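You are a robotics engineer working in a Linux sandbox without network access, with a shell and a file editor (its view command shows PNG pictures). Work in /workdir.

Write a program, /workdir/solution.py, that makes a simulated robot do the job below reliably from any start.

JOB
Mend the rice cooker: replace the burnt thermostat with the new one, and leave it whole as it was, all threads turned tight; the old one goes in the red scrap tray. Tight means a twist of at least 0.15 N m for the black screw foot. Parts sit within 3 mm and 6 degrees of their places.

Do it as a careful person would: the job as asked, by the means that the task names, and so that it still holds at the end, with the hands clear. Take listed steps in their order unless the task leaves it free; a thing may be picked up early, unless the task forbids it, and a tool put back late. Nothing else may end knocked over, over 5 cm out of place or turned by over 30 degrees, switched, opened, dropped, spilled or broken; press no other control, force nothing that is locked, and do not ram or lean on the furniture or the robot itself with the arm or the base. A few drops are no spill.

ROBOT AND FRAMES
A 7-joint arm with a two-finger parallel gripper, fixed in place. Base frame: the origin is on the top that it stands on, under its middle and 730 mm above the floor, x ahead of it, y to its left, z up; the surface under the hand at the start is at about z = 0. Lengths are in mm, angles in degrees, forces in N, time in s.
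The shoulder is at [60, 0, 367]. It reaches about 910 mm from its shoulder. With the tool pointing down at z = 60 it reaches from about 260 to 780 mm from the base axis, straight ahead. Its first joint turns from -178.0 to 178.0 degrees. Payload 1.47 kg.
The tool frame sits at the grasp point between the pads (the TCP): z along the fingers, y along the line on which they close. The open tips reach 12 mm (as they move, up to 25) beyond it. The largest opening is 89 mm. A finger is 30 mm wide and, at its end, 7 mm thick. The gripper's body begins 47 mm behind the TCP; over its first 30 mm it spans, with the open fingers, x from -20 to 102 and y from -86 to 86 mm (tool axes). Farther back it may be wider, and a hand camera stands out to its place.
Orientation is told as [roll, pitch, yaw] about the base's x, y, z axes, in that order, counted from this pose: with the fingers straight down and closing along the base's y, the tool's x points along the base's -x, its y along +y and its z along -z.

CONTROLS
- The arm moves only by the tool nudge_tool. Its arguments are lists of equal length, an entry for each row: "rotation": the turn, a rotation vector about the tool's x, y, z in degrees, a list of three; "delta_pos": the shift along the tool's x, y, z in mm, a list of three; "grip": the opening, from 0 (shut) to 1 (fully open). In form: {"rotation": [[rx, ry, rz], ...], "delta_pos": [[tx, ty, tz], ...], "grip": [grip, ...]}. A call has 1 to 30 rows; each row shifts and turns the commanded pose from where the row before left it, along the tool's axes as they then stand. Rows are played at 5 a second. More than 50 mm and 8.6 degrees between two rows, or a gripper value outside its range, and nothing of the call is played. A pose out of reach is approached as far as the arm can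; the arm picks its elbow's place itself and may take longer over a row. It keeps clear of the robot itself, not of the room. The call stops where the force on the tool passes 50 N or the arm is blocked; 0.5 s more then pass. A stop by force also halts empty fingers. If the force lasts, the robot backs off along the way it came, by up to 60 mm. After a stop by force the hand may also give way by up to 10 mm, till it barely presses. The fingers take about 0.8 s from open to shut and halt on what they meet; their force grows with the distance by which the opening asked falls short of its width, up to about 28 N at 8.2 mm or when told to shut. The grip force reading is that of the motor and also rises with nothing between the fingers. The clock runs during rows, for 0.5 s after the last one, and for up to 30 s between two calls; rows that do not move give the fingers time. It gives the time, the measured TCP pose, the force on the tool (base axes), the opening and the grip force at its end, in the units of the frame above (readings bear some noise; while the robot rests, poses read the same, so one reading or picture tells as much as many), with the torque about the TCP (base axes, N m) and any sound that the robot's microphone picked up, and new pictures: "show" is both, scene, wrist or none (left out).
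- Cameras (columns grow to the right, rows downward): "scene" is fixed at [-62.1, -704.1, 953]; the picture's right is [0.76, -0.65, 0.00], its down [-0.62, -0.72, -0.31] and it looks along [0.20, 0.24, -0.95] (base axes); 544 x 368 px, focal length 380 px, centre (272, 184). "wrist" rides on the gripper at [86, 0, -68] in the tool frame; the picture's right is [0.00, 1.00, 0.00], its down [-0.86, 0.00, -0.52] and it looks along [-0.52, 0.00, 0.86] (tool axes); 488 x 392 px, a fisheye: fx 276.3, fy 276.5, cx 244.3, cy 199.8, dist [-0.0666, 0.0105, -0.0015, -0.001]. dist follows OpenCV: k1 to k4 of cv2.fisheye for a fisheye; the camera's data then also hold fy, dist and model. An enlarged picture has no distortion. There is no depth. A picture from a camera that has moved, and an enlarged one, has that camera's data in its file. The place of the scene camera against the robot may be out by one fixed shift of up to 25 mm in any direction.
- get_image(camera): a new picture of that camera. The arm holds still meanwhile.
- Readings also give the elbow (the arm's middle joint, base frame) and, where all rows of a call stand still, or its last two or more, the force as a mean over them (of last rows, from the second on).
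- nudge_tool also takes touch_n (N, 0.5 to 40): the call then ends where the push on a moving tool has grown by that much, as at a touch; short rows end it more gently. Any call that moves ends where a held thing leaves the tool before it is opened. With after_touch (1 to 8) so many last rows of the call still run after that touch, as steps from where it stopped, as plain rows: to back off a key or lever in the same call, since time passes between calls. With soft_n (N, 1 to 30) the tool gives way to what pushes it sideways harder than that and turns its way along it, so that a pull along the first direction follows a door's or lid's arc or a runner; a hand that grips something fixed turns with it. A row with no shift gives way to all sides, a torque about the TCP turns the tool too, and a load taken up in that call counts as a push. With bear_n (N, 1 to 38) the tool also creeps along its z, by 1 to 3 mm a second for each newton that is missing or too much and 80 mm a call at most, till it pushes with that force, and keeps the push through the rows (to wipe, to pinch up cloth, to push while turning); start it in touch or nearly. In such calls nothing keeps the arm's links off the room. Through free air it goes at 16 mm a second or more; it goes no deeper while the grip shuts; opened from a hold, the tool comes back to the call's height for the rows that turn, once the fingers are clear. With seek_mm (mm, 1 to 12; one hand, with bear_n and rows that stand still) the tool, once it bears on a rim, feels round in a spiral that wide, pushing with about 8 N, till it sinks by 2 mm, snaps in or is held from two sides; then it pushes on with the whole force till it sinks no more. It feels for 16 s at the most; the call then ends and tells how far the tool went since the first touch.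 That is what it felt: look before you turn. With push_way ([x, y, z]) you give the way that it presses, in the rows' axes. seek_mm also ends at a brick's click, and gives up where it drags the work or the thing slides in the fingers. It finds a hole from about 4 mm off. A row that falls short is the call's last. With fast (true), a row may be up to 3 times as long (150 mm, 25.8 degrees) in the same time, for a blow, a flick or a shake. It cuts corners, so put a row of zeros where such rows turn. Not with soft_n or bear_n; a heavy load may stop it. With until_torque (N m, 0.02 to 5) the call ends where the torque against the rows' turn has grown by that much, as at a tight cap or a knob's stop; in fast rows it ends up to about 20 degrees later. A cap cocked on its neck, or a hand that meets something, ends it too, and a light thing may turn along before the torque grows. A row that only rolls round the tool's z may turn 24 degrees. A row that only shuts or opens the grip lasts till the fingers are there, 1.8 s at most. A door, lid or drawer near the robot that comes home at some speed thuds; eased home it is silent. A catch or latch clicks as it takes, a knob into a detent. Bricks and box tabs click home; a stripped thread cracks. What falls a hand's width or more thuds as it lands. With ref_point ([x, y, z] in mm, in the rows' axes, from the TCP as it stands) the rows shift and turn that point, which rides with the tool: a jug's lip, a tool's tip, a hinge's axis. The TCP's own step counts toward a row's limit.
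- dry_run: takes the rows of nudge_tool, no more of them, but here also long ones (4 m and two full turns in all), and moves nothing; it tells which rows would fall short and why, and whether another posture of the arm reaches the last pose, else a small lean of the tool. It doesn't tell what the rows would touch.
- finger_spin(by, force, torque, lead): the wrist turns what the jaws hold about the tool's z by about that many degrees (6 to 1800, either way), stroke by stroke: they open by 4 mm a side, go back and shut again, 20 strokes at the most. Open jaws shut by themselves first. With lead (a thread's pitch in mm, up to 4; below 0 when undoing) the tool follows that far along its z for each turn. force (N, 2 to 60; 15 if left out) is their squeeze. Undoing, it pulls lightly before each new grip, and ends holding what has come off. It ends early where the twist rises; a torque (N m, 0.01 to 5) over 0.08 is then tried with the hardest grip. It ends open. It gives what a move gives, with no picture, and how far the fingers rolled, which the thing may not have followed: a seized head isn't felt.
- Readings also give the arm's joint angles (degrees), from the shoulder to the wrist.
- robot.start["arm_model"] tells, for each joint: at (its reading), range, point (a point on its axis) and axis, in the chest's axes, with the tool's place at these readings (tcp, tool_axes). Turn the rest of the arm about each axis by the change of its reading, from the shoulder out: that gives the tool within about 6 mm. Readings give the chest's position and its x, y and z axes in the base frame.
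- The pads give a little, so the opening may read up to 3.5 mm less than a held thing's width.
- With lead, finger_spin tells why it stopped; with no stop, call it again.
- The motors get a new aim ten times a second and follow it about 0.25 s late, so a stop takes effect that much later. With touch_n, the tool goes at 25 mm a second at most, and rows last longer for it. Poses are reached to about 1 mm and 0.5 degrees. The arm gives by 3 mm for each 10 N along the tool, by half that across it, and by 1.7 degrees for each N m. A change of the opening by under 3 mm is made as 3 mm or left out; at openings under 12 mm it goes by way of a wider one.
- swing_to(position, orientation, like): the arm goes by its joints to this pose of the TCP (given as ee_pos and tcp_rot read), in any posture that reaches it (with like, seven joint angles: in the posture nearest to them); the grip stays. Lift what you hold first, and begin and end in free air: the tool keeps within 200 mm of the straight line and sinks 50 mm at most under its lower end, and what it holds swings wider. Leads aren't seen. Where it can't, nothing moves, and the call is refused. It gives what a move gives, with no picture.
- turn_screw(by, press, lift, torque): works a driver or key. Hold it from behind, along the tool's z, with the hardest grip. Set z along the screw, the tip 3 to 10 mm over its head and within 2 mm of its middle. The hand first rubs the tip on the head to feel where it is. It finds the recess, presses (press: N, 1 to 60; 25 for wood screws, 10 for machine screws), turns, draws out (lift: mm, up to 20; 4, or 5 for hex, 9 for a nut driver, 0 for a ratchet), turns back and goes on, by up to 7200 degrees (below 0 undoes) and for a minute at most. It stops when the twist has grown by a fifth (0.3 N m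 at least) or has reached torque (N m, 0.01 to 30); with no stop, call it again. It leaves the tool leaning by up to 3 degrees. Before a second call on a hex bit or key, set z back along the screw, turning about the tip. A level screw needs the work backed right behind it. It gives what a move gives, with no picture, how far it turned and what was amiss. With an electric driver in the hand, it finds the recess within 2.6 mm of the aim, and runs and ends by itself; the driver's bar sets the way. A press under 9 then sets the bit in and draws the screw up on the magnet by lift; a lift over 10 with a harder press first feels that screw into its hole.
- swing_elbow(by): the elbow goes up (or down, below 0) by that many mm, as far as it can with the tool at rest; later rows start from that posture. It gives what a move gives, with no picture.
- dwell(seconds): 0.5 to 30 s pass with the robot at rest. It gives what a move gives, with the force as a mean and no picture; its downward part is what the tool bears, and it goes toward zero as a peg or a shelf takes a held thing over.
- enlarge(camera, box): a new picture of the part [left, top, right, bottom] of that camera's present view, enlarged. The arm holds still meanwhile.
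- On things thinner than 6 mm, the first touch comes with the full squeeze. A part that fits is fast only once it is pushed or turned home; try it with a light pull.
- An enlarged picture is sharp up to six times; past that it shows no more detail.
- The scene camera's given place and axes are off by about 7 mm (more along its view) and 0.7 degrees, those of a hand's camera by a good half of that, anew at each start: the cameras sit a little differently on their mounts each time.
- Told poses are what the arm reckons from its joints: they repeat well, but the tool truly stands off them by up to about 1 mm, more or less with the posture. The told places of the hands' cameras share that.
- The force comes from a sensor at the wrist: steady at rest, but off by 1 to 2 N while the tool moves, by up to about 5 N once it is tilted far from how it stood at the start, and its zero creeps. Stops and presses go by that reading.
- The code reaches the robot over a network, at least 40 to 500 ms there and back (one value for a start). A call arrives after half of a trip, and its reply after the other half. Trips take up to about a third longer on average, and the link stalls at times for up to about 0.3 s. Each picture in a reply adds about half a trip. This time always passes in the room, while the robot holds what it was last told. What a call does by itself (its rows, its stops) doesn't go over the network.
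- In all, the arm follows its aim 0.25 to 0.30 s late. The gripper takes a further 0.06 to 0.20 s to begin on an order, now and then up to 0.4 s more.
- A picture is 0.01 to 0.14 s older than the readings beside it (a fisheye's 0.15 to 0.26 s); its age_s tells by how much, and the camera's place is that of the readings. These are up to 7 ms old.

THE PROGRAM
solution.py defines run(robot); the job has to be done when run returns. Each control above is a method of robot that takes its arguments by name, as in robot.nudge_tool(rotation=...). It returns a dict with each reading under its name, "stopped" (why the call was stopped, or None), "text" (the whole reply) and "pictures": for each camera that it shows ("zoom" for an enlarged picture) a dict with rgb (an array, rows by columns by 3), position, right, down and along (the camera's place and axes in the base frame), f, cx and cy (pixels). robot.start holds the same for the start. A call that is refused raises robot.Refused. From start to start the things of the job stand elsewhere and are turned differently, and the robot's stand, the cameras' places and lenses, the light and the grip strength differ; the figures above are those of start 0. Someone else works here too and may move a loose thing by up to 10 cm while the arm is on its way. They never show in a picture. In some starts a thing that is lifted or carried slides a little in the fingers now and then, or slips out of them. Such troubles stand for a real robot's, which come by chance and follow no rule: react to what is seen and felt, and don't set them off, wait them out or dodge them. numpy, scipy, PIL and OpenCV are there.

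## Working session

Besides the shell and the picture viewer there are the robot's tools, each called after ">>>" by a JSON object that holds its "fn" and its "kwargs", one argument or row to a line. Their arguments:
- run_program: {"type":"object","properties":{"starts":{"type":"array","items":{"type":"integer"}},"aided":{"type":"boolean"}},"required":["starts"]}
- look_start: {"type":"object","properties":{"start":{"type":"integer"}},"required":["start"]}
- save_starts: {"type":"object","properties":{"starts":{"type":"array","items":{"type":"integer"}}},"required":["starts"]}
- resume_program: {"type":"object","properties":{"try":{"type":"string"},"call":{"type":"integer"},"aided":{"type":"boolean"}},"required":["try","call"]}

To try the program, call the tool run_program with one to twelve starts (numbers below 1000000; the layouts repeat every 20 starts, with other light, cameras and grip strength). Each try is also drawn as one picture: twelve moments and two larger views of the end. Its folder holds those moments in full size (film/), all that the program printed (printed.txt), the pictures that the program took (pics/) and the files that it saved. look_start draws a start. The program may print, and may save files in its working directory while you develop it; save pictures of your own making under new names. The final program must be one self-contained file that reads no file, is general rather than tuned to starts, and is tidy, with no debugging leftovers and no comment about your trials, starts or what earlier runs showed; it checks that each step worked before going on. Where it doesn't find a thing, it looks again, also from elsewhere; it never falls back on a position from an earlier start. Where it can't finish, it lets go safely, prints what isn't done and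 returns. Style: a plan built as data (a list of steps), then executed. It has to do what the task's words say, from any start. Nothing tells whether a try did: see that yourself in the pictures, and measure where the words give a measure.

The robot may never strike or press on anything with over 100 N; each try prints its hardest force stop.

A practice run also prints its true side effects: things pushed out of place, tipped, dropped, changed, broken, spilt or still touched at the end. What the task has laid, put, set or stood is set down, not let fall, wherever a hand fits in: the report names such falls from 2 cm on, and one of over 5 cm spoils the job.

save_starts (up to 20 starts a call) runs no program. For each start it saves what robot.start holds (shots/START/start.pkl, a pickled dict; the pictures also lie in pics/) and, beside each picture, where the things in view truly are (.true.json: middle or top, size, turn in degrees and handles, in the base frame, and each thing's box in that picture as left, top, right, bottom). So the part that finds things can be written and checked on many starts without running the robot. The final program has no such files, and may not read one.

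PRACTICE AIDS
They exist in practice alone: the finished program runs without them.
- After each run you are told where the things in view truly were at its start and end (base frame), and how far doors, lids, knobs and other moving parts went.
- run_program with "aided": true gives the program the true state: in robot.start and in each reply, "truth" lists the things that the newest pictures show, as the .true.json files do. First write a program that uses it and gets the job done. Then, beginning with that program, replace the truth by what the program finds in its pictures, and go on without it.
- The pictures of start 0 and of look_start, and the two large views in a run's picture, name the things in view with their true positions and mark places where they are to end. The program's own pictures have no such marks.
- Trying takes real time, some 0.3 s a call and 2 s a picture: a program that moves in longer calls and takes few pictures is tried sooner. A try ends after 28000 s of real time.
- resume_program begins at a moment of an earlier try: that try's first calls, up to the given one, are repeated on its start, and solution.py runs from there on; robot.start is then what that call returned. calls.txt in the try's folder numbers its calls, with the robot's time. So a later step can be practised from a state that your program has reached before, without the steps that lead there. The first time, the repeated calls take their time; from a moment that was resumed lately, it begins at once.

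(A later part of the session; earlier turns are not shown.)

```bash
cd /workdir && sed -n 1,420p src/50_job.py
```

```text
# ---------------------------------------------------------------- the job


class Job:
    """The steps of PLAN. Each one begins by looking, so it can be tried again whatever went wrong."""

    def __init__(self, robot):
        self.robot, self.arm, self.bench = robot, Arm(robot), Bench()
        self.cooker = None      # the pose that the shell has when it is on
        self.carried = None
        self.hold = None        # the pose of the gripped part in the tool frame
        self.kept = {}          # spots kept free for the large parts
        self.snags = []         # spots that looked free and weren't
        self.attempt = 0
        self.parts = {
            **{f"foot {k + 1}": Part(FOOT, upright(stud, FOOT_SEAT - SHELL_SEAT)) for k, stud in enumerate(STUDS)},
            "shell": Part(SHELL, upright((0, 0), 0)),
            "bridge": Part(BRIDGE, upright((0, 0), BRIDGE_SEAT - SHELL_SEAT, 90)),
            "spring": Part(SPRING, upright((0, 0), SPRING_SEAT - SHELL_SEAT, 90)),
            "burnt thermostat": Part(BURNT_THERMOSTAT, upright((0, 0), THERMOSTAT_SEAT - SHELL_SEAT, 90)),
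            "new thermostat": Part(THERMOSTAT, upright((0, 0), THERMOSTAT_SEAT - SHELL_SEAT, 90)),
            "tray": Part(TRAY)}
        self.shell, self.bridge, self.tray = (self.parts[name] for name in ("shell", "bridge", "tray"))

    def seat(self, part):
        return self.cooker @ part.seat

    # ------------------------------------------------------------ seeing

    def matches(self, kind, pose, share, view):
        """Whether a fit is good enough, lies inside the picture and has the kind's colour."""
        uv = view.project(pose.carry(kind.patches))
        return (share > kind.share and view.inside(uv).mean() > 0.8 and not blocked(kind, pose, view)
                and kind.could_have(np.median(sample(view.smooth, uv), axis=0), self.bench.tint))

    def note(self, part, fits, view):
        """Takes the best of these (kind, pose, share) as how the part rests, if it is good enough."""
        fits = [each for each in fits if not blocked(*each[:2], view)]
        best = max(fits, key=lambda result: result[2] - result[0].doubt - 0.008 * result[1].lean, default=None)
        if best is None or not self.matches(*best, view):
            return False
        part.kind, part.pose = best[:2]
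        return True

    def sight(self, part, guess, spread, leeway=0.0):
        """Takes a close picture; tells whether the part rests near the guess, and notes how."""
        view = self.arm.look_at(guess.carry([0, 0, part.kind.height / 2]), min(part.kind.radius, 65) + spread + 5)
        fits = [(kind, *best_fit(kind, guess, spread, view)) for kind in part.kinds]
        return self.note(part, [(kind, pose, share + leeway) for kind, pose, share in fits
                                if gap_to(pose.place, self.columns(part)) > -4], view)

    def two_views(self, place, radius, height, swing):
        """Pictures of a place with the wrist rolled either way; each new attempt rolls it differently."""
        arm, views = self.arm, []
        arm.jaws(FULL_OPENING)
        for roll in sorted((-swing, swing), key=lambda roll: abs(roll - arm.roll)):
            arm.travel(Stance(at(overhead(place), height), bearing(place) - roll + 25 * wrap(self.attempt - 1, 5)))
            views.append(arm.look_at(place, radius))
        return views

    def sight_fallen(self, part, perch):
        """Tells whether the part lies on the perch, and notes how. A doubtful find gets a closer look."""
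        for margin in (10, part.sort.radius + 10):
            views = self.two_views(perch.place, perch.levels[-1][1] + margin, 220, 50)
            fits = list(fallen_fits(part, perch, views, self.bench.tint))
            if self.note(part, fits, views[-1]):
                return True
            pose, share = best_of((each[1:] for each in fits), (None, 0))
            if share < 0.4:
                break
            perch = Perch(pose.place + [0, 0, 10], [(height, 10) for height, _ in perch.levels], perch.uprights)
        return False

    def sight_slanted(self, shell):
        """Tells whether the shell lies where it was lost or by the cooker, at whatever slant, and notes how."""
        middle = self.cooker.place
        for place in [shell.pose.place] + [middle + 130 * heading(bearing(middle) + k) for k in (180, 90, 0, -90)]:
            views = self.two_views(at(place, HEATER_PLATE), 170, SURVEY_HEIGHT, 95)
            pose, share = best_of(vent_fits(place, 130, views), (None, 0))
            if share > SURE:
                shell.pose = pose.turned(15 * round((shell.pose.yaw - pose.yaw) / 15))
                return True
        return False

    def scan(self, part, view):
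        """Looks for a part all over the table that a wide picture shows."""
        kind, step = part.sort, 3.0 if part.sort.radius < 60 else 4.0
        grid = plane(view.place, 1.5 * view.place[2], step, 0)
        table, middle = bare_table(view), view.project(grid + [0, 0, kind.height / 2])
        off = np.linalg.norm(plane((0, 0), step * round((kind.radius + 45) / step), step, 0), axis=-1)
        collar = ((off > kind.radius + 25) & (off < kind.radius + 45)).astype(np.float32)
        bare_round = cv2.filter2D(sample(table, view.project(grid)).astype(np.float32), -1, collar / collar.sum())
        could_be = view.sees(middle) & (sample(table, middle) == 0) & (bare_round > 0.15)
        could_be[could_be] = gap_to(grid[could_be], self.columns(part)) > -4
        likely = 0.2 + bare_round
        if part.pose is not None:
            could_be &= self.bench.on_top(grid) & (distances(grid, SHOULDER) > NEAREST_TIPS)
            likely *= 1 + 0.5 * np.exp(-distances(grid, part.pose.place) / 150)
        if kind is TRAY:
            could_be &= redness(sample(view.smooth, middle)) - self.bench.tint > TRAY.redness[0]
        yaws = np.arange(0, kind.period, 5) if kind.period > 90 else [0]
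        return any(self.sight(part, upright(guess.place, 0, (part.pose or guess).yaw), 12)
                   for guess in search(kind.shape, [view], grid, yaws, could_be * likely, 4))

    def lookouts(self, near):
        """High stances over that place, over the cooker and all round it."""
        ring_round = [self.cooker.place + 260 * heading(bearing(self.cooker.place) + k) for k in (90, -90, 45, -45, 0)]
        for k, xy in enumerate(map(overhead, [near, self.cooker.place] + ring_round)):
            rolls = sorted((0, 120, -120) if k < 2 else (90, -90), key=lambda roll: abs(roll - self.arm.roll))
            yield from (Stance(at(xy, SURVEY_HEIGHT), bearing(xy) - roll) for roll in rolls)

    def hunt(self, part):
        """Finds a part that isn't where it was: on the table or, failing that, on top of the things that lie there."""
        kind, last = part.kind, part.pose
        for stance in self.lookouts(last.place if last else self.cooker.place):
            self.arm.travel(stance)
            view = self.arm.look()
            self.bench.add(view)
            if self.scan(part, view):
                self.arm.travel(next(self.lookouts(part.pose.place)))
                if self.sight(part, part.pose, 12, leeway=0.1):
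                    return
                part.kind, part.pose = kind, last
        places = [last.place] if last and part not in (self.tray, self.shell) else []
        if places and self.shell.on_bench:
            places.append(self.shell.pose.place)
        if not any(self.retrieve(part, Perch(at(place, 15), BENCH_LEVELS, self.columns(part))) for place in places):
            raise Trouble("it is nowhere to be seen")

    def measure_cooker(self):
        """The arm's own errors change with its posture, so the cooker is measured from where the hand works."""
        view = self.arm.look_at(self.cooker.carry([0, 0, 15]), 90)
        pose, share = best_of(fit(shape, self.cooker, [view], SLIDING * 0.5) for shape in (VENTS, OPEN_COOKER))
        if share > 0.6:
            self.cooker = pose

    def measure_stud(self, foot):
        """The shell has play on the studs, so a foot is aimed at the tip of its own stud."""
        seat = self.seat(foot)
        pose, share = fit(STUD_TIP, seat, [self.arm.look_at(seat.place, 20)], [1.5, 1.5, 0, 0, 0, 0], (1.5, 1, 0.6))
        if share > 0.8:
            foot.seat = self.cooker.inverse() @ pose

    def over_cooker(self, part):
        """Stands over the part's seat, turned as the part is gripped; each new attempt looks from elsewhere."""
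        place = at(self.seat(part).place, 190) + 25 * bool(self.attempt) * heading(100 * self.attempt)
        if part.kind is FOOT:
            stance = Stance(place, bearing(place) - np.clip(self.arm.roll, -110, 110))
        else:
            faces = self.seat(self.bridge).yaw + np.array([0, 180])
            stance = min((Stance(place, face) for face in faces), key=lambda s: abs(wrist_roll(s)))
        self.arm.travel(stance)
        self.measure_cooker()

    def in_cooker(self, part):
        """Looks at a part's seat from over it; returns its pose if it is on or near the seat, else None."""
        kind, seat = part.sort, self.seat(part)
        view = self.arm.look_at(seat.carry([0, 0, kind.height / 2]), min(kind.radius, 65) + 14)
        freedom = {FOOT: ON_THREAD, SHELL: LOOSE}.get(kind, NESTED * [1, 1, 1, 1, 1, kind.period > 0])
        yaws = range(0, 90, 10) if kind.shape is THERMOSTAT.shape else [0]
        pose, share = best_of(fit(kind.shape, seat.turned(yaw), [view], freedom, (1.5, 1, 0.6)) for yaw in yaws)
        for lift in np.arange(3, kind.entry + 4, 3):
            other, other_share = fit(kind.shape, upright(seat.place, seat.place[2] + lift, pose.yaw), [view], freedom)
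            if other_share > share + 0.08:
                pose, share = other, other_share
        return pose if self.matches(kind, pose, share, view) and (kind is not SHELL or share > SURE) else None

    def seated(self, part):
        """Looks whether the part sits in its place, and notes where it is if it is about there."""
        self.over_cooker(part)
        pose = self.in_cooker(part)
        if pose is None:
            return False
        part.kind, part.pose, seat = part.sort, pose, self.seat(part)
        return apart(pose.place, seat.place) < 2.6 and abs(pose.place[2] - seat.place[2]) < 2.2 and pose.lean < 4.5

    def find(self, part):
        """Looks at a part's seat and, if it isn't there, all over the cooker and the bench."""
        self.over_cooker(part)
        pose = self.in_cooker(part)
        if pose:
            part.kind, part.pose = part.sort, pose
        elif part.pose is None and (part.sort is FOOT or self.attempt < 3):
            raise Trouble("it hasn't been touched, but can't be made out in its seat")
        elif not self.retrieve(part, self.cooker_perch(part)):
            self.hunt(part)

    def locate(self, part):
        """Ends over the part, with its pose freshly seen."""
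        if not part.on_bench:
            self.find(part)
            if not part.on_bench:
                return
        for _ in range(4):
            stance, before = self.grasp_stance(part), part.pose
            self.arm.rise(TRAVEL_HEIGHT)
            self.arm.jaws(part.kind.opening)
            self.arm.travel(stance._replace(place=stance.place + [0, 0, 60]))
            if self.sight(part, before, 15):
                if apart(part.pose.place, before.place) < 10:
                    return
            elif not self.scan(part, self.arm.look()):
                self.hunt(part)
        raise Trouble("it can't be made out from close by")

    def check_hold(self):
        """Measures how the carried part now lies in the fingers."""
        kind, tool = self.carried.kind, self.arm.tool
        guess = tool @ self.hold
        view = self.arm.look_at(guess.carry([0, 0, kind.height / 2]), min(kind.radius, 60) + 10)
        freedom = IN_FINGERS * [1, 1, 1, 1, 1, kind.period > 0]
        fits = [fit(kind.shape, guess.moved([0, 0, -slide]), [view], freedom, (2, 1, 0.6), tool.axes)
                for slide in np.arange(0, 13, 2.5)]
        pose, share = max(fits, key=lambda result: result[1] - 0.01 * np.linalg.norm(result[0].place - guess.place))
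        if share > 0.7 * kind.share:
            self.hold = tool.inverse() @ pose

    # ------------------------------------------------------------ choosing where the hand goes

    def fixed(self, rows):
        """Columns of the cooker in the base frame."""
        return [(*self.cooker.carry([x, y, 0])[:2], radius, top) for x, y, radius, top in rows]

    def columns(self, without):
        """What stands on the bench besides that part and what it holds."""
        others = [part for part in self.parts.values() if part is not without and part.on_bench]
        if without is self.tray:
            others = [part for part in others if not self.in_tray(part)]
        return self.fixed(CRADLE) + [row for part in others for row in part.columns()]

    def cooker_perch(self, fallen):
        """Where that part can lie if it has fallen on to the cooker."""
        if fallen.sort is FOOT:
            return Perch(self.cooker.place, [(FOOT_SEAT, 80)], self.fixed(ON_SHELL))
        under = {SPRING: STACK[:1], BRIDGE: STACK}.get(fallen.sort, [])
        return Perch(self.cooker.place, PLATE_LEVELS, self.fixed(ON_PLATE + under))

    def clearance(self, stance, points, columns):
        """How well those points of the hand keep off known and unknown things; -inf where they would hit."""
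        hand = stance.place + points @ attitude(stance.face, stance.tilt).T
        gap = gap_to(hand, columns).min()
        return min(3 * gap, self.bench.room(hand).min() + 15, 45) if gap > -1 else -math.inf

    def easiest(self, stances, part, bonus=lambda stance: 0):
        """Of the stances in reach, the one that best keeps the hand clear and turns it least; None if there's none."""
        points, columns = hand_points(part.kind.opening), self.columns(part)

        def merit(stance):
            roll = wrist_roll(stance)
            effort = 0.02 * abs(roll - self.arm.roll) + 0.1 * max(0, abs(roll) - 110) + 0.8 * abs(stance.tilt)
            return self.clearance(stance, points, columns) - effort + bonus(stance)

        best = max(filter(reachable, stances), key=merit, default=None)
        return best if best and merit(best) > -math.inf else None

    def seatings(self, part, hold):
        """The stances in reach that put a part, held like that, into its seat."""
        seat, line_up = self.seat(part), self.seat(self.bridge).yaw
        step = {FOOT: 5, THERMOSTAT: 90, SPRING: 180}.get(part.kind, 360)
        stances = [placing(hold, seat.turned(yaw)) for yaw in range(0, 360, step)]
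        return [stance for stance in stances if reachable(stance) and abs(stance.tilt) < 9
                and abs(wrap(stance.face - line_up, 180)) <= part.kind.window]

    def grasp_stance(self, part):
        """How to grip a part on the bench: if it can be, so that the same grip puts it into its seat."""
        stances = [stance for tilt in GRASP_TILTS for stance in grasps(part.kind, part.pose, tilt)]
        stance = self.easiest(stances, part, lambda stance: 20 * (
            stance.tilt == 0 and bool(self.seatings(part, holding(stance, part.pose)))))
        if stance is None:
            raise Trouble("the hand can't get at it")
        return stance

    def cramped_grasp(self, part, uprights):
        """How to grip a part among those columns, with the fingers barely open: (stance or None, width)."""
        kind, options = part.kind, [(-math.inf, None, None)]
        ways = [(0, kind.width)] + [(90, part.sort.height)] * (kind.period == 360 and kind.righting > 0)
        asides = range(-40, 41, 4) if part.sort is BRIDGE else range(-9, 10, 3)
        lifts = (0, 4, 8) if kind.height > 35 else (0, 4)
        for (across, width), tilt in itertools.product(ways, (0, 15, -15, 36)):
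            points = hand_points(width + NARROW_GAP)
            for middle, aside, lift in itertools.product(grasps(kind, part.pose, tilt, across), asides, lifts):
                along = part.pose.axes[:, 0] if part.sort is BRIDGE else heading(middle.face)
                stance = middle._replace(place=middle.place + aside * along + [0, 0, lift])
                if reachable(stance):
                    awkward = 0.3 * abs(aside) + 0.5 * lift + 0.3 * abs(tilt)
                    options.append((min(self.clearance(stance, points, uprights), 9) - awkward, stance, width))
        return max(options, key=lambda option: option[0])[1:]

    def free_spot(self, part):
        """The bare place nearest the cooker with room for the part and the hand. The large parts choose first."""
        radius, grid, taken = part.kind.radius, plane(self.cooker.place, 550, 10, 0), self.columns(part) + self.snags
        for large in (self.shell, self.bridge):
            if large.sort.radius > part.sort.radius and not large.on_bench:
                if large not in self.kept:
                    self.kept[large] = self.free_spot(large)
                taken.append((*self.kept[large], large.sort.radius, 9))
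        reach = distances(grid, SHOULDER)
        way = distances(grid, self.cooker.place)
        route = np.min([self.bench.room(grid + k * (at(self.cooker.place, 0) - grid)) for k in np.arange(0, 1, 0.1)], 0)
        margins = [  # what there is, the least that will do, and what is ample
            (gap_to(grid, taken) - radius, 10, {SHELL: 25, BRIDGE: 30}.get(part.sort, 45)),
            (self.bench.room(grid), radius + 8, max(radius + 20, 90)),
            (route, 45, 90), (way, 160, 200), (reach, 245, 275), (-reach, -680, -640)]
        ease = np.min([(value - least) / (ample - least) for value, least, ample in margins], 0)
        best = np.unravel_index(np.argmax(400 * np.minimum(ease, 1) - way), way.shape)
        if ease[best] < 0:
            raise Trouble("there is no room to set it down")
        return grid[best][:2]

    def turning_place(self, part):
        """Where and which way an overturned part has to lie for the hand to have the most room to tip it up."""
        hands, columns = [hand_points(part.kind.opening, wrist) for wrist in (False, True)], self.columns(part)
        grid = plane(self.cooker.place, 400, 25, 0).reshape(-1, 3)
        reach = distances(grid, SHOULDER)
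        room = np.minimum(gap_to(grid, columns + self.snags), self.bench.room(grid)) - part.kind.radius
        places = [upright(spot, 0, bearing(spot) + aside) for spot in grid[(reach > 300) & (reach < 600) & (room > 20)]
                  for aside in (-110, -90, -70, 70, 90, 110)]

        def merit(place):
            clear = min(self.clearance(stance, hand, columns) for stance, hand in zip(tipping(part.kind, place), hands))
            return clear - 0.02 * apart(place.place, self.cooker.place)

        places = [place for place in places if all(map(reachable, tipping(part.kind, place)))]
        best = max(places, key=merit, default=None)
        if best is None or merit(best) < -60:
            raise Trouble("there is no room to turn it over")
        return best

    # ------------------------------------------------------------ handling

    def straddle(self, part, stance):
        """Comes down round a part with the fingers open."""
        arm, kind = self.arm, part.kind
        arm.jaws(kind.opening)
        if abs(wrap(stance.face - arm.stance.face)) > 12 or apart(stance.place, arm.aim.place) > 15:
            arm.go(stance._replace(place=at(stance.place, arm.aim.place[2])))
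        overlap = kind.height + fingertip(kind.opening) - kind.grip_height
        arm.settle(stance._replace(place=stance.place + [0, 0, overlap + 3]))
        if arm.lower(stance.place[2], pace=4) and arm.tool.place[2] > stance.place[2] + 2.5:
            raise Trouble("the fingers met something on the way down")

    def grip(self, part, stance, may_turn=False):
        self.straddle(part, stance)
        self.arm.clasp(self.arm.gauge() if may_turn else part.kind.width)
        self.hold = self.arm.tool.inverse() @ part.pose
        self.hold.place[1] -= self.hold.carry([0, 0, part.kind.grip_height - PAD_DEPTH])[1]

    def pick(self, part):
        """Takes a part that has just been seen, and lifts it free."""
        arm, kind, pose = self.arm, part.kind, part.pose
        if part.on_bench:
            self.grip(part, self.grasp_stance(part))
        else:
            face = arm.stance.face
            if kind is FOOT:
                face = bearing(pose.place) - STROKE_END
            elif kind is BRIDGE:
                face = pose.yaw + 180 * round((face - pose.yaw) / 180)
            self.grip(part, Stance(pose.place + [0, 0, kind.grip_height], face))
            if kind is FOOT:
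                self.unscrew(part)
            ended = arm.shift([0, 0, 16], pace=1.5) if kind is BRIDGE else arm.shift([0, 0, 16], pace=4, touch_n=38)
            if ended or arm.push < -15:
                raise Trouble("it doesn't come off")
        self.carried = part

    def carry(self, stance, above):
        """Brings the carried part over the place of a stance and looks at how it is held."""
        height = max(TRAVEL_HEIGHT, CLEAR_OF_COOKER + np.linalg.norm(self.hold.place))
        self.arm.travel(stance._replace(place=stance.place + [0, 0, above]), height)
        self.check_hold()

    def release(self, opening=None):
        part, self.carried = self.carried, None
        pose = self.arm.tool @ self.hold
        self.arm.jaws(opening or part.kind.opening)
        return pose

    def set_down(self, stance):
        """Lowers the carried part until it stands; tells whether it got down to where it should."""
        self.arm.go(stance._replace(place=at(stance.place, self.arm.aim.place[2])), wait=1)
        if not self.arm.lower(stance.place[2] + 4, pace=5) and not self.arm.lower(stance.place[2] - 9):
            raise Trouble("it meets nothing to stand on")
        droop = self.carried.kind.radius * math.sin(math.radians((self.arm.tool @ self.hold).lean))
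        return self.arm.tool.place[2] < stance.place[2] + droop + 7.5

    def put_down(self, spot, yaws):
        """Sets the carried part down there, at the easiest of these yaws; tells whether the spot was free."""
        part = self.carried
        stance = self.easiest([placing(self.hold, upright(spot, 0, yaw)) for yaw in yaws], part)
        if stance:
            target = upright(spot, 0, (Pose(stance.place, attitude(*stance[1:])) @ self.hold).yaw)
            self.carry(stance, 35)
            if self.set_down(placing(self.hold, target)):
                pose = self.release()
                part.pose = upright(pose.place, 0, pose.yaw)
                return True
        self.snags.append((*spot[:2], 35, 9))
        return False

    def park(self):
        """Sets the carried part down on a free spot."""
        if not any(self.put_down(self.free_spot(self.carried), range(0, 360, 10)) for _ in range(3)):
            raise Trouble("every spot that looked free was taken")

    def drag(self, part, uprights):
        """Sets the shut fingertips on a part that those columns hem in, and drags it toward more room."""
        arm, top, points = self.arm, part.pose.carry([0, 0, part.kind.height]), hand_points(0)
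        body = np.array([at(column, part.pose.place[2] + 3) for column in part.columns()])
        way = max((DRAG * heading(k) for k in range(0, 360, 15)),
                  key=lambda way: sum(gap_to(body + k * way, uprights).min() for k in (0.25, 0.5, 1)))
        stances = [Stance(top - fingertip(0) * attitude(face, tilt)[:, 2], face, tilt)
                   for face in range(0, 360, 15) for tilt in GRASP_TILTS]

        def merit(stance):
            return min(self.clearance(stance._replace(place=stance.place + k * way), points, uprights)
                       for k in (0, 0.5, 1)) - 0.5 * abs(stance.tilt) if reachable(stance) else -math.inf
```

```bash
cd /workdir && sed -n 420,850p src/50_job.py
```

```text
        stance = max(stances, key=merit)
        if merit(stance) > -math.inf:
            arm.jaws(0)
            arm.travel(stance._replace(place=stance.place + [0, 0, 25]))
            if arm.lower(stance.place[2] - 8):
                arm.shift(way, pace=1, bear_n=4, touch_n=10)
                part.pose = part.pose.moved(at(arm.tool.place - stance.place, 0))

    def draw_out(self, part, uprights):
        """Takes a part from among those columns to a free spot."""
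        stance, width = self.cramped_grasp(part, uprights)
        if stance is None:
            self.drag(part, uprights)
            raise Trouble("it lay where the fingers can't get round it")
        part.kind = replace(part.kind, width=width, opening=width + NARROW_GAP)
        self.arm.travel(stance._replace(place=at(stance.place, TRAVEL_HEIGHT)))
        self.grip(part, stance, may_turn=part.sort is BRIDGE)
        self.carried = part
        self.park()

    def level_out(self, shell):
        """Grips the slanted shell by its knob, closing across the slope, and sets it down level on a free spot."""
        knob = replace(SHELL, grip_height=0)
        holds = [holding(grasps(knob, upright((0, 0), 23), tilt)[0], Pose((0, 0, 0))) for tilt in range(-20, 41, 10)]
        ways = [way for way in map(shell.pose.turned, range(0, 360, 3)) if abs(way.axes[2, 1]) < 0.03]
        stances = filter(reachable, itertools.starmap(placing, itertools.product(holds, ways)))
        stance = min(stances, key=lambda stance: abs(stance.tilt) + 0.05 * abs(wrist_roll(stance)), default=None)
        if stance is None:
            raise Trouble("it has fallen where the hand can't get at it")
        self.arm.travel(stance._replace(place=at(stance.place, 220)))
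        self.grip(shell, stance)
        self.carried = shell
        self.arm.rise(SWING_HEIGHT)
        self.park()

    def retrieve(self, part, perch):
        """Takes a part that has fallen on to a perch out to a free spot; tells whether it was there."""
        if part is self.shell and self.sight_slanted(part):
            self.level_out(part)
        elif part is not self.shell and self.sight_fallen(part, perch):
            self.draw_out(part, perch.uprights)
        else:
            return False
        return True

    def turn_over(self, part):
        """Takes an overturned part a step on: to a place with room, and there a quarter turn toward upright."""
        arm, kind, place = self.arm, part.kind, self.turning_place(part)
        askew = wrap(part.pose.yaw - place.yaw, kind.period or 1)
        if apart(part.pose.place, place.place) > 20 or abs(askew) > 15:
            self.pick(part)
            if not self.put_down(place.place, place.yaw + np.arange(0, 360, kind.period or 10)):
                self.park()
            return
        first, last = tipping(kind, upright(part.pose.place, 0, place.yaw + askew))
        self.grip(part, first)
        self.carried = part
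        arm.travel(last._replace(place=last.place + [0, 0, 15]), last.place[2] + 45)
        if not arm.lower(last.place[2] - 20, pace=3):
            raise Trouble("it meets nothing to stand on")
        arm.shift([0, 0, 1.5])
        self.release()
        arm.rest(5)

    def make_room(self, part):
        """Takes away the loose parts that lie close by this one, and moves it if the hand still has no room."""
        for other in self.parts.values():
            if other not in (part, self.tray) and other.on_bench:
                if gap_to(np.array(part.columns())[:, :3] * [1, 1, 0], other.columns()).min() < 35:
                    self.locate(other)
                    self.pick(other)
                    self.park()
        try:
            self.grasp_stance(part)
        except Trouble:
            self.retrieve(part, Perch(at(part.pose.place, 10), [(0, 15), (CRADLE_PLATE, 15)], self.columns(part)))

    def fetch(self, part):
        """Ends with the part in the fingers, held so that it can go into its seat, and over that seat."""
        for _ in range(7):
            self.locate(part)
            if part.kind.nudge:
                self.straddle(part, self.grasp_stance(part))
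                self.arm.shift(part.kind.nudge * heading(part.pose.yaw + 90), pace=2, wait=2)
            elif part.kind.righting:
                self.turn_over(part)
            else:
                self.pick(part)
                if self.seatings(part, self.hold):
                    self.carry(self.seating(part), part.kind.entry + 22)
                    if self.seatings(part, self.hold):
                        return
                self.park()
        raise Trouble("it can't be gripped as its seat needs it")

    def seating(self, part):
        best_roll, stances = -STROKE_END if part.kind is FOOT else 0, self.seatings(part, self.hold)
        if not stances:
            raise Trouble("it has turned in the fingers")
        return min(stances, key=lambda stance: abs(wrist_roll(stance) - best_roll))

    def short_of_seat(self, part):
        return (self.arm.tool @ self.hold).place[2] - self.seat(part).place[2] - part.kind.stop

    def insert(self, part):
        """Lowers the carried part into its seat, feeling about if it stops short."""
        arm = self.arm
        for _ in range(3):
            if part.kind is not SHELL:
                self.measure_cooker()
            stance = self.seating(part)
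            arm.settle(stance._replace(place=stance.place + [0, 0, part.kind.entry + 3]))
            if not arm.lower(stance.place[2] - 7):
                raise Trouble("it meets no seat")
            for remedy in (self.check_hold, arm.seek, self.check_hold):
                if self.short_of_seat(part) > SEATING_PLAY:
                    remedy()
                if self.short_of_seat(part) > part.kind.entry + 3:
                    raise Trouble("something is in its way")
            if self.short_of_seat(part) <= SEATING_PLAY:
                return
            arm.shift([0, 0, 25], pace=5, wait=1)
            self.check_hold()
        raise Trouble("it doesn't go into its seat")

    # ------------------------------------------------------------ threads

    def threaded(self):
        """Tries the gripped foot with a light pull."""
        arm, start, height = self.arm, self.arm.aim, self.arm.tool.place[2]
        for _ in range(5):
            arm.shift([0, 0, 2.0], wait=2)
            if arm.push < -3.5:
                arm.play([start])
                return True
            if arm.tool.place[2] > height + 2.2:
                break
        return False

    def fresh_grip(self, foot, roll):
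        """Opens, rolls the wrist back to that angle and shuts again, level with the foot."""
        arm = self.arm
        arm.jaws(FOOT.opening)
        arm.spin(roll - arm.roll, arm.tool.place[2] - foot.pose.place[2] - FOOT.grip_height)
        arm.clasp(FOOT.width)

    def stroke(self, foot, roll, **options):
        """Turns the gripped foot until the wrist has that angle, following the thread."""
        arm, before = self.arm, self.arm.roll
        left = max(0.0, foot.pose.place[2] - FOOT_SEAT)
        ended = arm.spin(roll - before, min(left, (roll - before) / 360 * THREAD_PITCH), **options)
        turned = (arm.roll if ended else roll) - before
        foot.pose = foot.pose.moved([0, 0, -min(left, turned / 360 * THREAD_PITCH)])
        return ended

    def unscrew(self, foot):
        for _ in range(16):
            if self.stroke(foot, -STROKE_END):
                raise Trouble("the foot is stuck")
            if not self.threaded():
                return
            self.fresh_grip(foot, STROKE_END)
        raise Trouble("the foot doesn't come off its thread")

    def start_thread(self, foot):
        """Sets the carried foot on its stud and turns it. It isn't let go before the thread holds it."""
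        for _ in range(3):
            self.insert(foot)
            foot.pose = self.seat(foot).moved([0, 0, FOOT.stop])
            self.arm.shift([0, 0, -1.0])
            self.stroke(foot, STROKE_END, until_torque=0.15)
            if self.threaded():
                self.carried = None
                return
            self.arm.shift([0, 0, 25], pace=5, wait=1)
            self.check_hold()
        raise Trouble("the thread doesn't take")

    def screw_home(self, foot):
        """Turns the gripped foot down its stud until it is tight, slowly near the end."""
        for _ in range(30):
            if self.arm.roll > STROKE_END - 60:
                self.fresh_grip(foot, -STROKE_END)
            pace = 23.9 if foot.pose.place[2] > FOOT_SEAT + 1.4 else 9.6
            if self.stroke(foot, STROKE_END, pace=pace, until_torque=0.14) and self.tighten():
                return
        raise Trouble("the foot doesn't get tight")

    def tighten(self):
        """Goes on in small turns while the twist builds up; tells whether it got tight."""
        twists = [self.arm.now["wrist_torque"][2]]
        for _ in range(18):
            if self.arm.roll > ROLL_RANGE:
                return False
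            self.arm.spin(3.5)
            twists.append(self.arm.now["wrist_torque"][2])
            if np.mean(twists[-2:]) > TIGHT:
                return True
            if len(twists) > 4 and max(twists[-4:]) < 0.08:
                return False
        return np.mean(sorted(twists)[-4:]) > 0.75 * TIGHT

    # ------------------------------------------------------------ the steps

    def cooker_guess(self):
        """Roughly where the cooker is: from the first pictures, else by looking round from high up."""
        views = [View(self.robot.start["pictures"]["scene"]), self.arm.view(self.robot.start["pictures"]["wrist"])]
        if self.attempt < 2:
            found = sorted((guess for view in views for guess in cooker_guesses(view)), key=lambda guess: -guess[0])
            if found and found[0][0] > 0.58 - 0.1 * self.attempt:
                return found[0]
        first = bearing(self.robot.start["ee_pos"])
        for swing in (0, 35, 70, -35, -70, 105, -105):
            if abs(first + swing) < 150:
                self.arm.travel(Stance(at(SHOULDER + 430 * heading(first + swing), SURVEY_HEIGHT + 40), first + swing))
                found = cooker_guesses(self.arm.look())
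                if found and found[0][0] > 0.55:
                    return found[0]
        raise Trouble("the cooker is nowhere to be seen")

    def survey(self, _):
        """Finds the cooker, calibrates the hand camera on it, maps the table and finds the tray and the new part."""
        arm, (_, xy, yaw) = self.arm, self.cooker_guess()
        guess, wide, close, poses = upright(xy, SHELL_SEAT, yaw), [], [], []
        rolls = np.array([120, 0, -120]) * (1 if arm.roll > 0 else -1)
        for height, roll in [(SURVEY_HEIGHT, roll) for roll in rolls] + [(190, roll) for roll in rolls[::-1]]:
            face, high = bearing(xy) - roll, height == SURVEY_HEIGHT
            arm.travel(Stance(at(guess.place, height) + 20 * high * heading(face), face))
            if high:
                wide.append(arm.look())
            view = arm.look_at(guess.carry([0, 0, 23]), 115 if high else 85)
            starts = search(CLOSED_SHELL, [view], plane(guess.place, 18 if poses else 48, 1.5, SHELL_SEAT),
                            guess.yaw + np.arange(-12, 12.1, 2))
            pose, share = best_of((fit(CLOSED_SHELL, start, [view], [3, 3, 6, 0, 0, 3]) for start in starts), (None, 0))
            if share > 0.55:
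                close.append(view)
                poses.append(fit(VENTS, pose, [view], LOOSE, (1, 0.6))[0])
                guess = upright(np.mean([pose.place for pose in poses], 0), SHELL_SEAT, pose.yaw)
            elif not poses:
                raise Trouble("the cooker isn't where it seemed to be")
        mount, cooker, discord = calibrate(VENTS, poses, close)
        if len(poses) < 4 or discord > 2:
            raise Trouble("the hand camera can't be calibrated")
        arm.mount = mount
        for view in wide:
            view.remount(mount)
            self.bench.add(view)
        self.cooker = right_way_round(cooker, wide)
        self.bench.know(cooker.place, 142)
        for part in (self.tray, self.parts["new thermostat"]):
            self.hunt(part)
            self.bench.know(part.pose.place, part.kind.radius + 22)

    def take_off(self, part):
        if not part.on_bench:
            self.find(part)
        if not part.on_bench:
            self.pick(part)
            self.park()

    def in_tray(self, part):
        x, y, z = self.tray.pose.inverse().carry(part.pose.place)
        return abs(x) < 48 and abs(y) < 36 and z < 10

    def look_at_tray(self):
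        """Stands over the tray, wherever it now is."""
        for _ in range(3):
            centre = at(self.tray.pose.place, TRAVEL_HEIGHT + 10)
            stance = self.easiest([Stance(centre + back * heading(face), face, tilt) for face in range(0, 360, 15)
                                   for back, tilt in ((-25, 0), (-55, 0), (-110, 20), (-160, 35))], self.tray)
            if stance:
                self.arm.travel(stance)
                if self.sight(self.tray, self.tray.pose, 15):
                    return
            self.hunt(self.tray)
        raise Trouble("the tray can't be made out")

    def lies_in_tray(self, part):
        self.look_at_tray()
        return self.sight(part, self.tray.pose.moved([0, 0, TRAY_FLOOR]), 39, leeway=0.06) and self.in_tray(part)

    def scrap(self, part):
        if part.pose is not None and self.lies_in_tray(part):
            return
        self.locate(part)
        self.pick(part)
        self.look_at_tray()
        self.check_hold()
        options = []
        for along, yaw in itertools.product((0, -14, 14), range(0, 360, 10)):
            level = placing(self.hold, self.tray.pose @ upright((along, 0), TRAY_FLOOR, yaw))
            for lean in range(0, 40, 5):
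                axes, rim = attitude(level.face, level.tilt + lean), part.kind.radius * math.sin(math.radians(lean))
                middle = self.tray.pose.carry([along, 0, TRAY_FLOOR + rim])
                options.append(Stance(middle - axes @ self.hold.place, level.face, level.tilt + lean))
        stance = self.easiest(options, part)
        if stance is None:
            raise Trouble("the tray is out of reach")
        self.arm.travel(stance._replace(place=stance.place + [0, 0, 40]))
        if not self.set_down(stance):
            raise Trouble("it doesn't get down into the tray")
        part.pose = upright(self.release(part.kind.width + 8).place, TRAY_FLOOR)
        if not self.lies_in_tray(part):
            raise Trouble("it isn't seen in the tray")

    def put_in(self, part):
        if self.seated(part):
            return
        self.fetch(part)
        self.insert(part)
        part.pose = self.release()
        if not self.seated(part):
            raise Trouble("it doesn't sit in its place")

    def press_home(self):
        """Pushes down harder and harder; tells whether there was a click."""
        arm = self.arm
        for _ in range(16):
            if "snap" in arm.heard or arm.push > 38 or arm.shift([0, 0, -1.2], wait=1):
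                break
        arm.unload()
        return "snap" in arm.heard

    def clip_on(self, part):
        """Presses the bridge on while holding it or, if it slides in the pads, with the fingertips."""
        arm = self.arm
        if self.attempt:    # what went wrong may have knocked the spring off
            self.take_off(part)
            self.put_in(self.parts["spring"])
        self.fetch(part)
        arm.heard = ""
        self.insert(part)
        clicked = self.press_home()
        part.pose = self.release()
        if not clicked:
            arm.shift([0, 0, 22])
            arm.jaws(9)
            clicked = arm.lower(BRIDGE_SEAT + fingertip(9)) and self.press_home()
        if not clicked:
            raise Trouble("it didn't click")
        if not self.seated(part):
            raise Trouble("it doesn't sit in its place")

    def screw_on(self, foot):
        self.over_cooker(foot)
        pose = self.in_cooker(foot)
        if pose:
            foot.kind, foot.pose = FOOT, pose
            self.grip(foot, Stance(pose.place + [0, 0, FOOT.grip_height], bearing(pose.place) + STROKE_END))
        else:
            self.measure_stud(foot)
            self.fetch(foot)
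            self.start_thread(foot)
        self.screw_home(foot)
        self.arm.jaws(FOOT.opening)
        if not self.seated(foot):
            self.take_off(foot)
            raise Trouble("it went tight before it was down")

    def recover(self):
        """Frees the hand: what it carries is set down, what is fast is let go."""
        arm = self.arm
        try:
            if self.carried and arm.held:
                self.park()
        except Trouble as trouble:
            print(f"  setting it down: {trouble}")
        if self.carried and not arm.held:
            lost = arm.tool @ self.hold
            self.carried.kind, self.carried.pose = self.carried.sort, upright(lost.place, TRAVEL_HEIGHT, lost.yaw)
        elif self.carried:
            arm.lower(20, pace=4)
        self.carried = None
        arm.unload()
        arm.jaws(max(arm.opening, arm.now["grip_width"] + 9))
        arm.climb(TRAVEL_HEIGHT)

    def do(self, action, name):
        """Carries out one step; tells whether it is done."""
        part = self.parts.get(name)
        for self.attempt in range(ATTEMPTS):
            try:
                if self.attempt > 1 and part and part.on_bench:
                    self.make_room(part)
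                getattr(self, action)(part)
                return True
            except (Trouble, self.robot.Refused) as trouble:
                print(f"{action} {name}: {trouble}")
                self.recover()
        return False


def grasps(kind, pose, tilt, across=0):
    """The stances with that tilt from which a part can be gripped."""
    cos, sin = math.cos(math.radians(tilt)), math.sin(math.radians(tilt))
    height = max(kind.grip_height, fingertip(kind.width) * cos + 15 * abs(sin) + 2.5)
    faces = pose.yaw + across + np.arange(0, 360, 180 if kind.period >= 180 else 10)
    return [Stance(pose.place - 12 * sin * heading(face) + [0, 0, height], face, tilt) for face in faces]


def holding(stance, pose):
    """The pose that a part has in the tool frame when it is gripped from that stance."""
    return Pose(stance.place, attitude(stance.face, stance.tilt)).inverse() @ pose


def placing(hold, pose):
    """The stance that brings a part, held like that, to the pose."""
    face, tilt = face_and_tilt(pose.axes @ hold.axes.T)
    tilt = tilt if abs(tilt) > 1.5 else 0.0
    return Stance(pose.place - attitude(face, tilt) @ hold.place, face, tilt)


def tipping(kind, place):
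    """The stances in which an overturned part at that place is gripped, and let go a quarter turn nearer to upright."""
    def stance(tilt, height):
        tips = place.carry([kind.handle, 0, height])
        return Stance(tips - fingertip(kind.width) * attitude(place.yaw, tilt)[:, 2], place.yaw, tilt)

    return stance(BACKWARD_TILT, 10), stance(kind.righting, kind.radius + kind.handle)


def run(robot):
    job = Job(robot)
    for number, (action, name) in enumerate(PLAN):
        if not job.do(action, name):
            print("Not done:", "; ".join(f"{action} {name}" for action, name in PLAN[number:]))
            break
    else:
        print("The rice cooker is mended.")
    job.arm.climb(SURVEY_HEIGHT)
```

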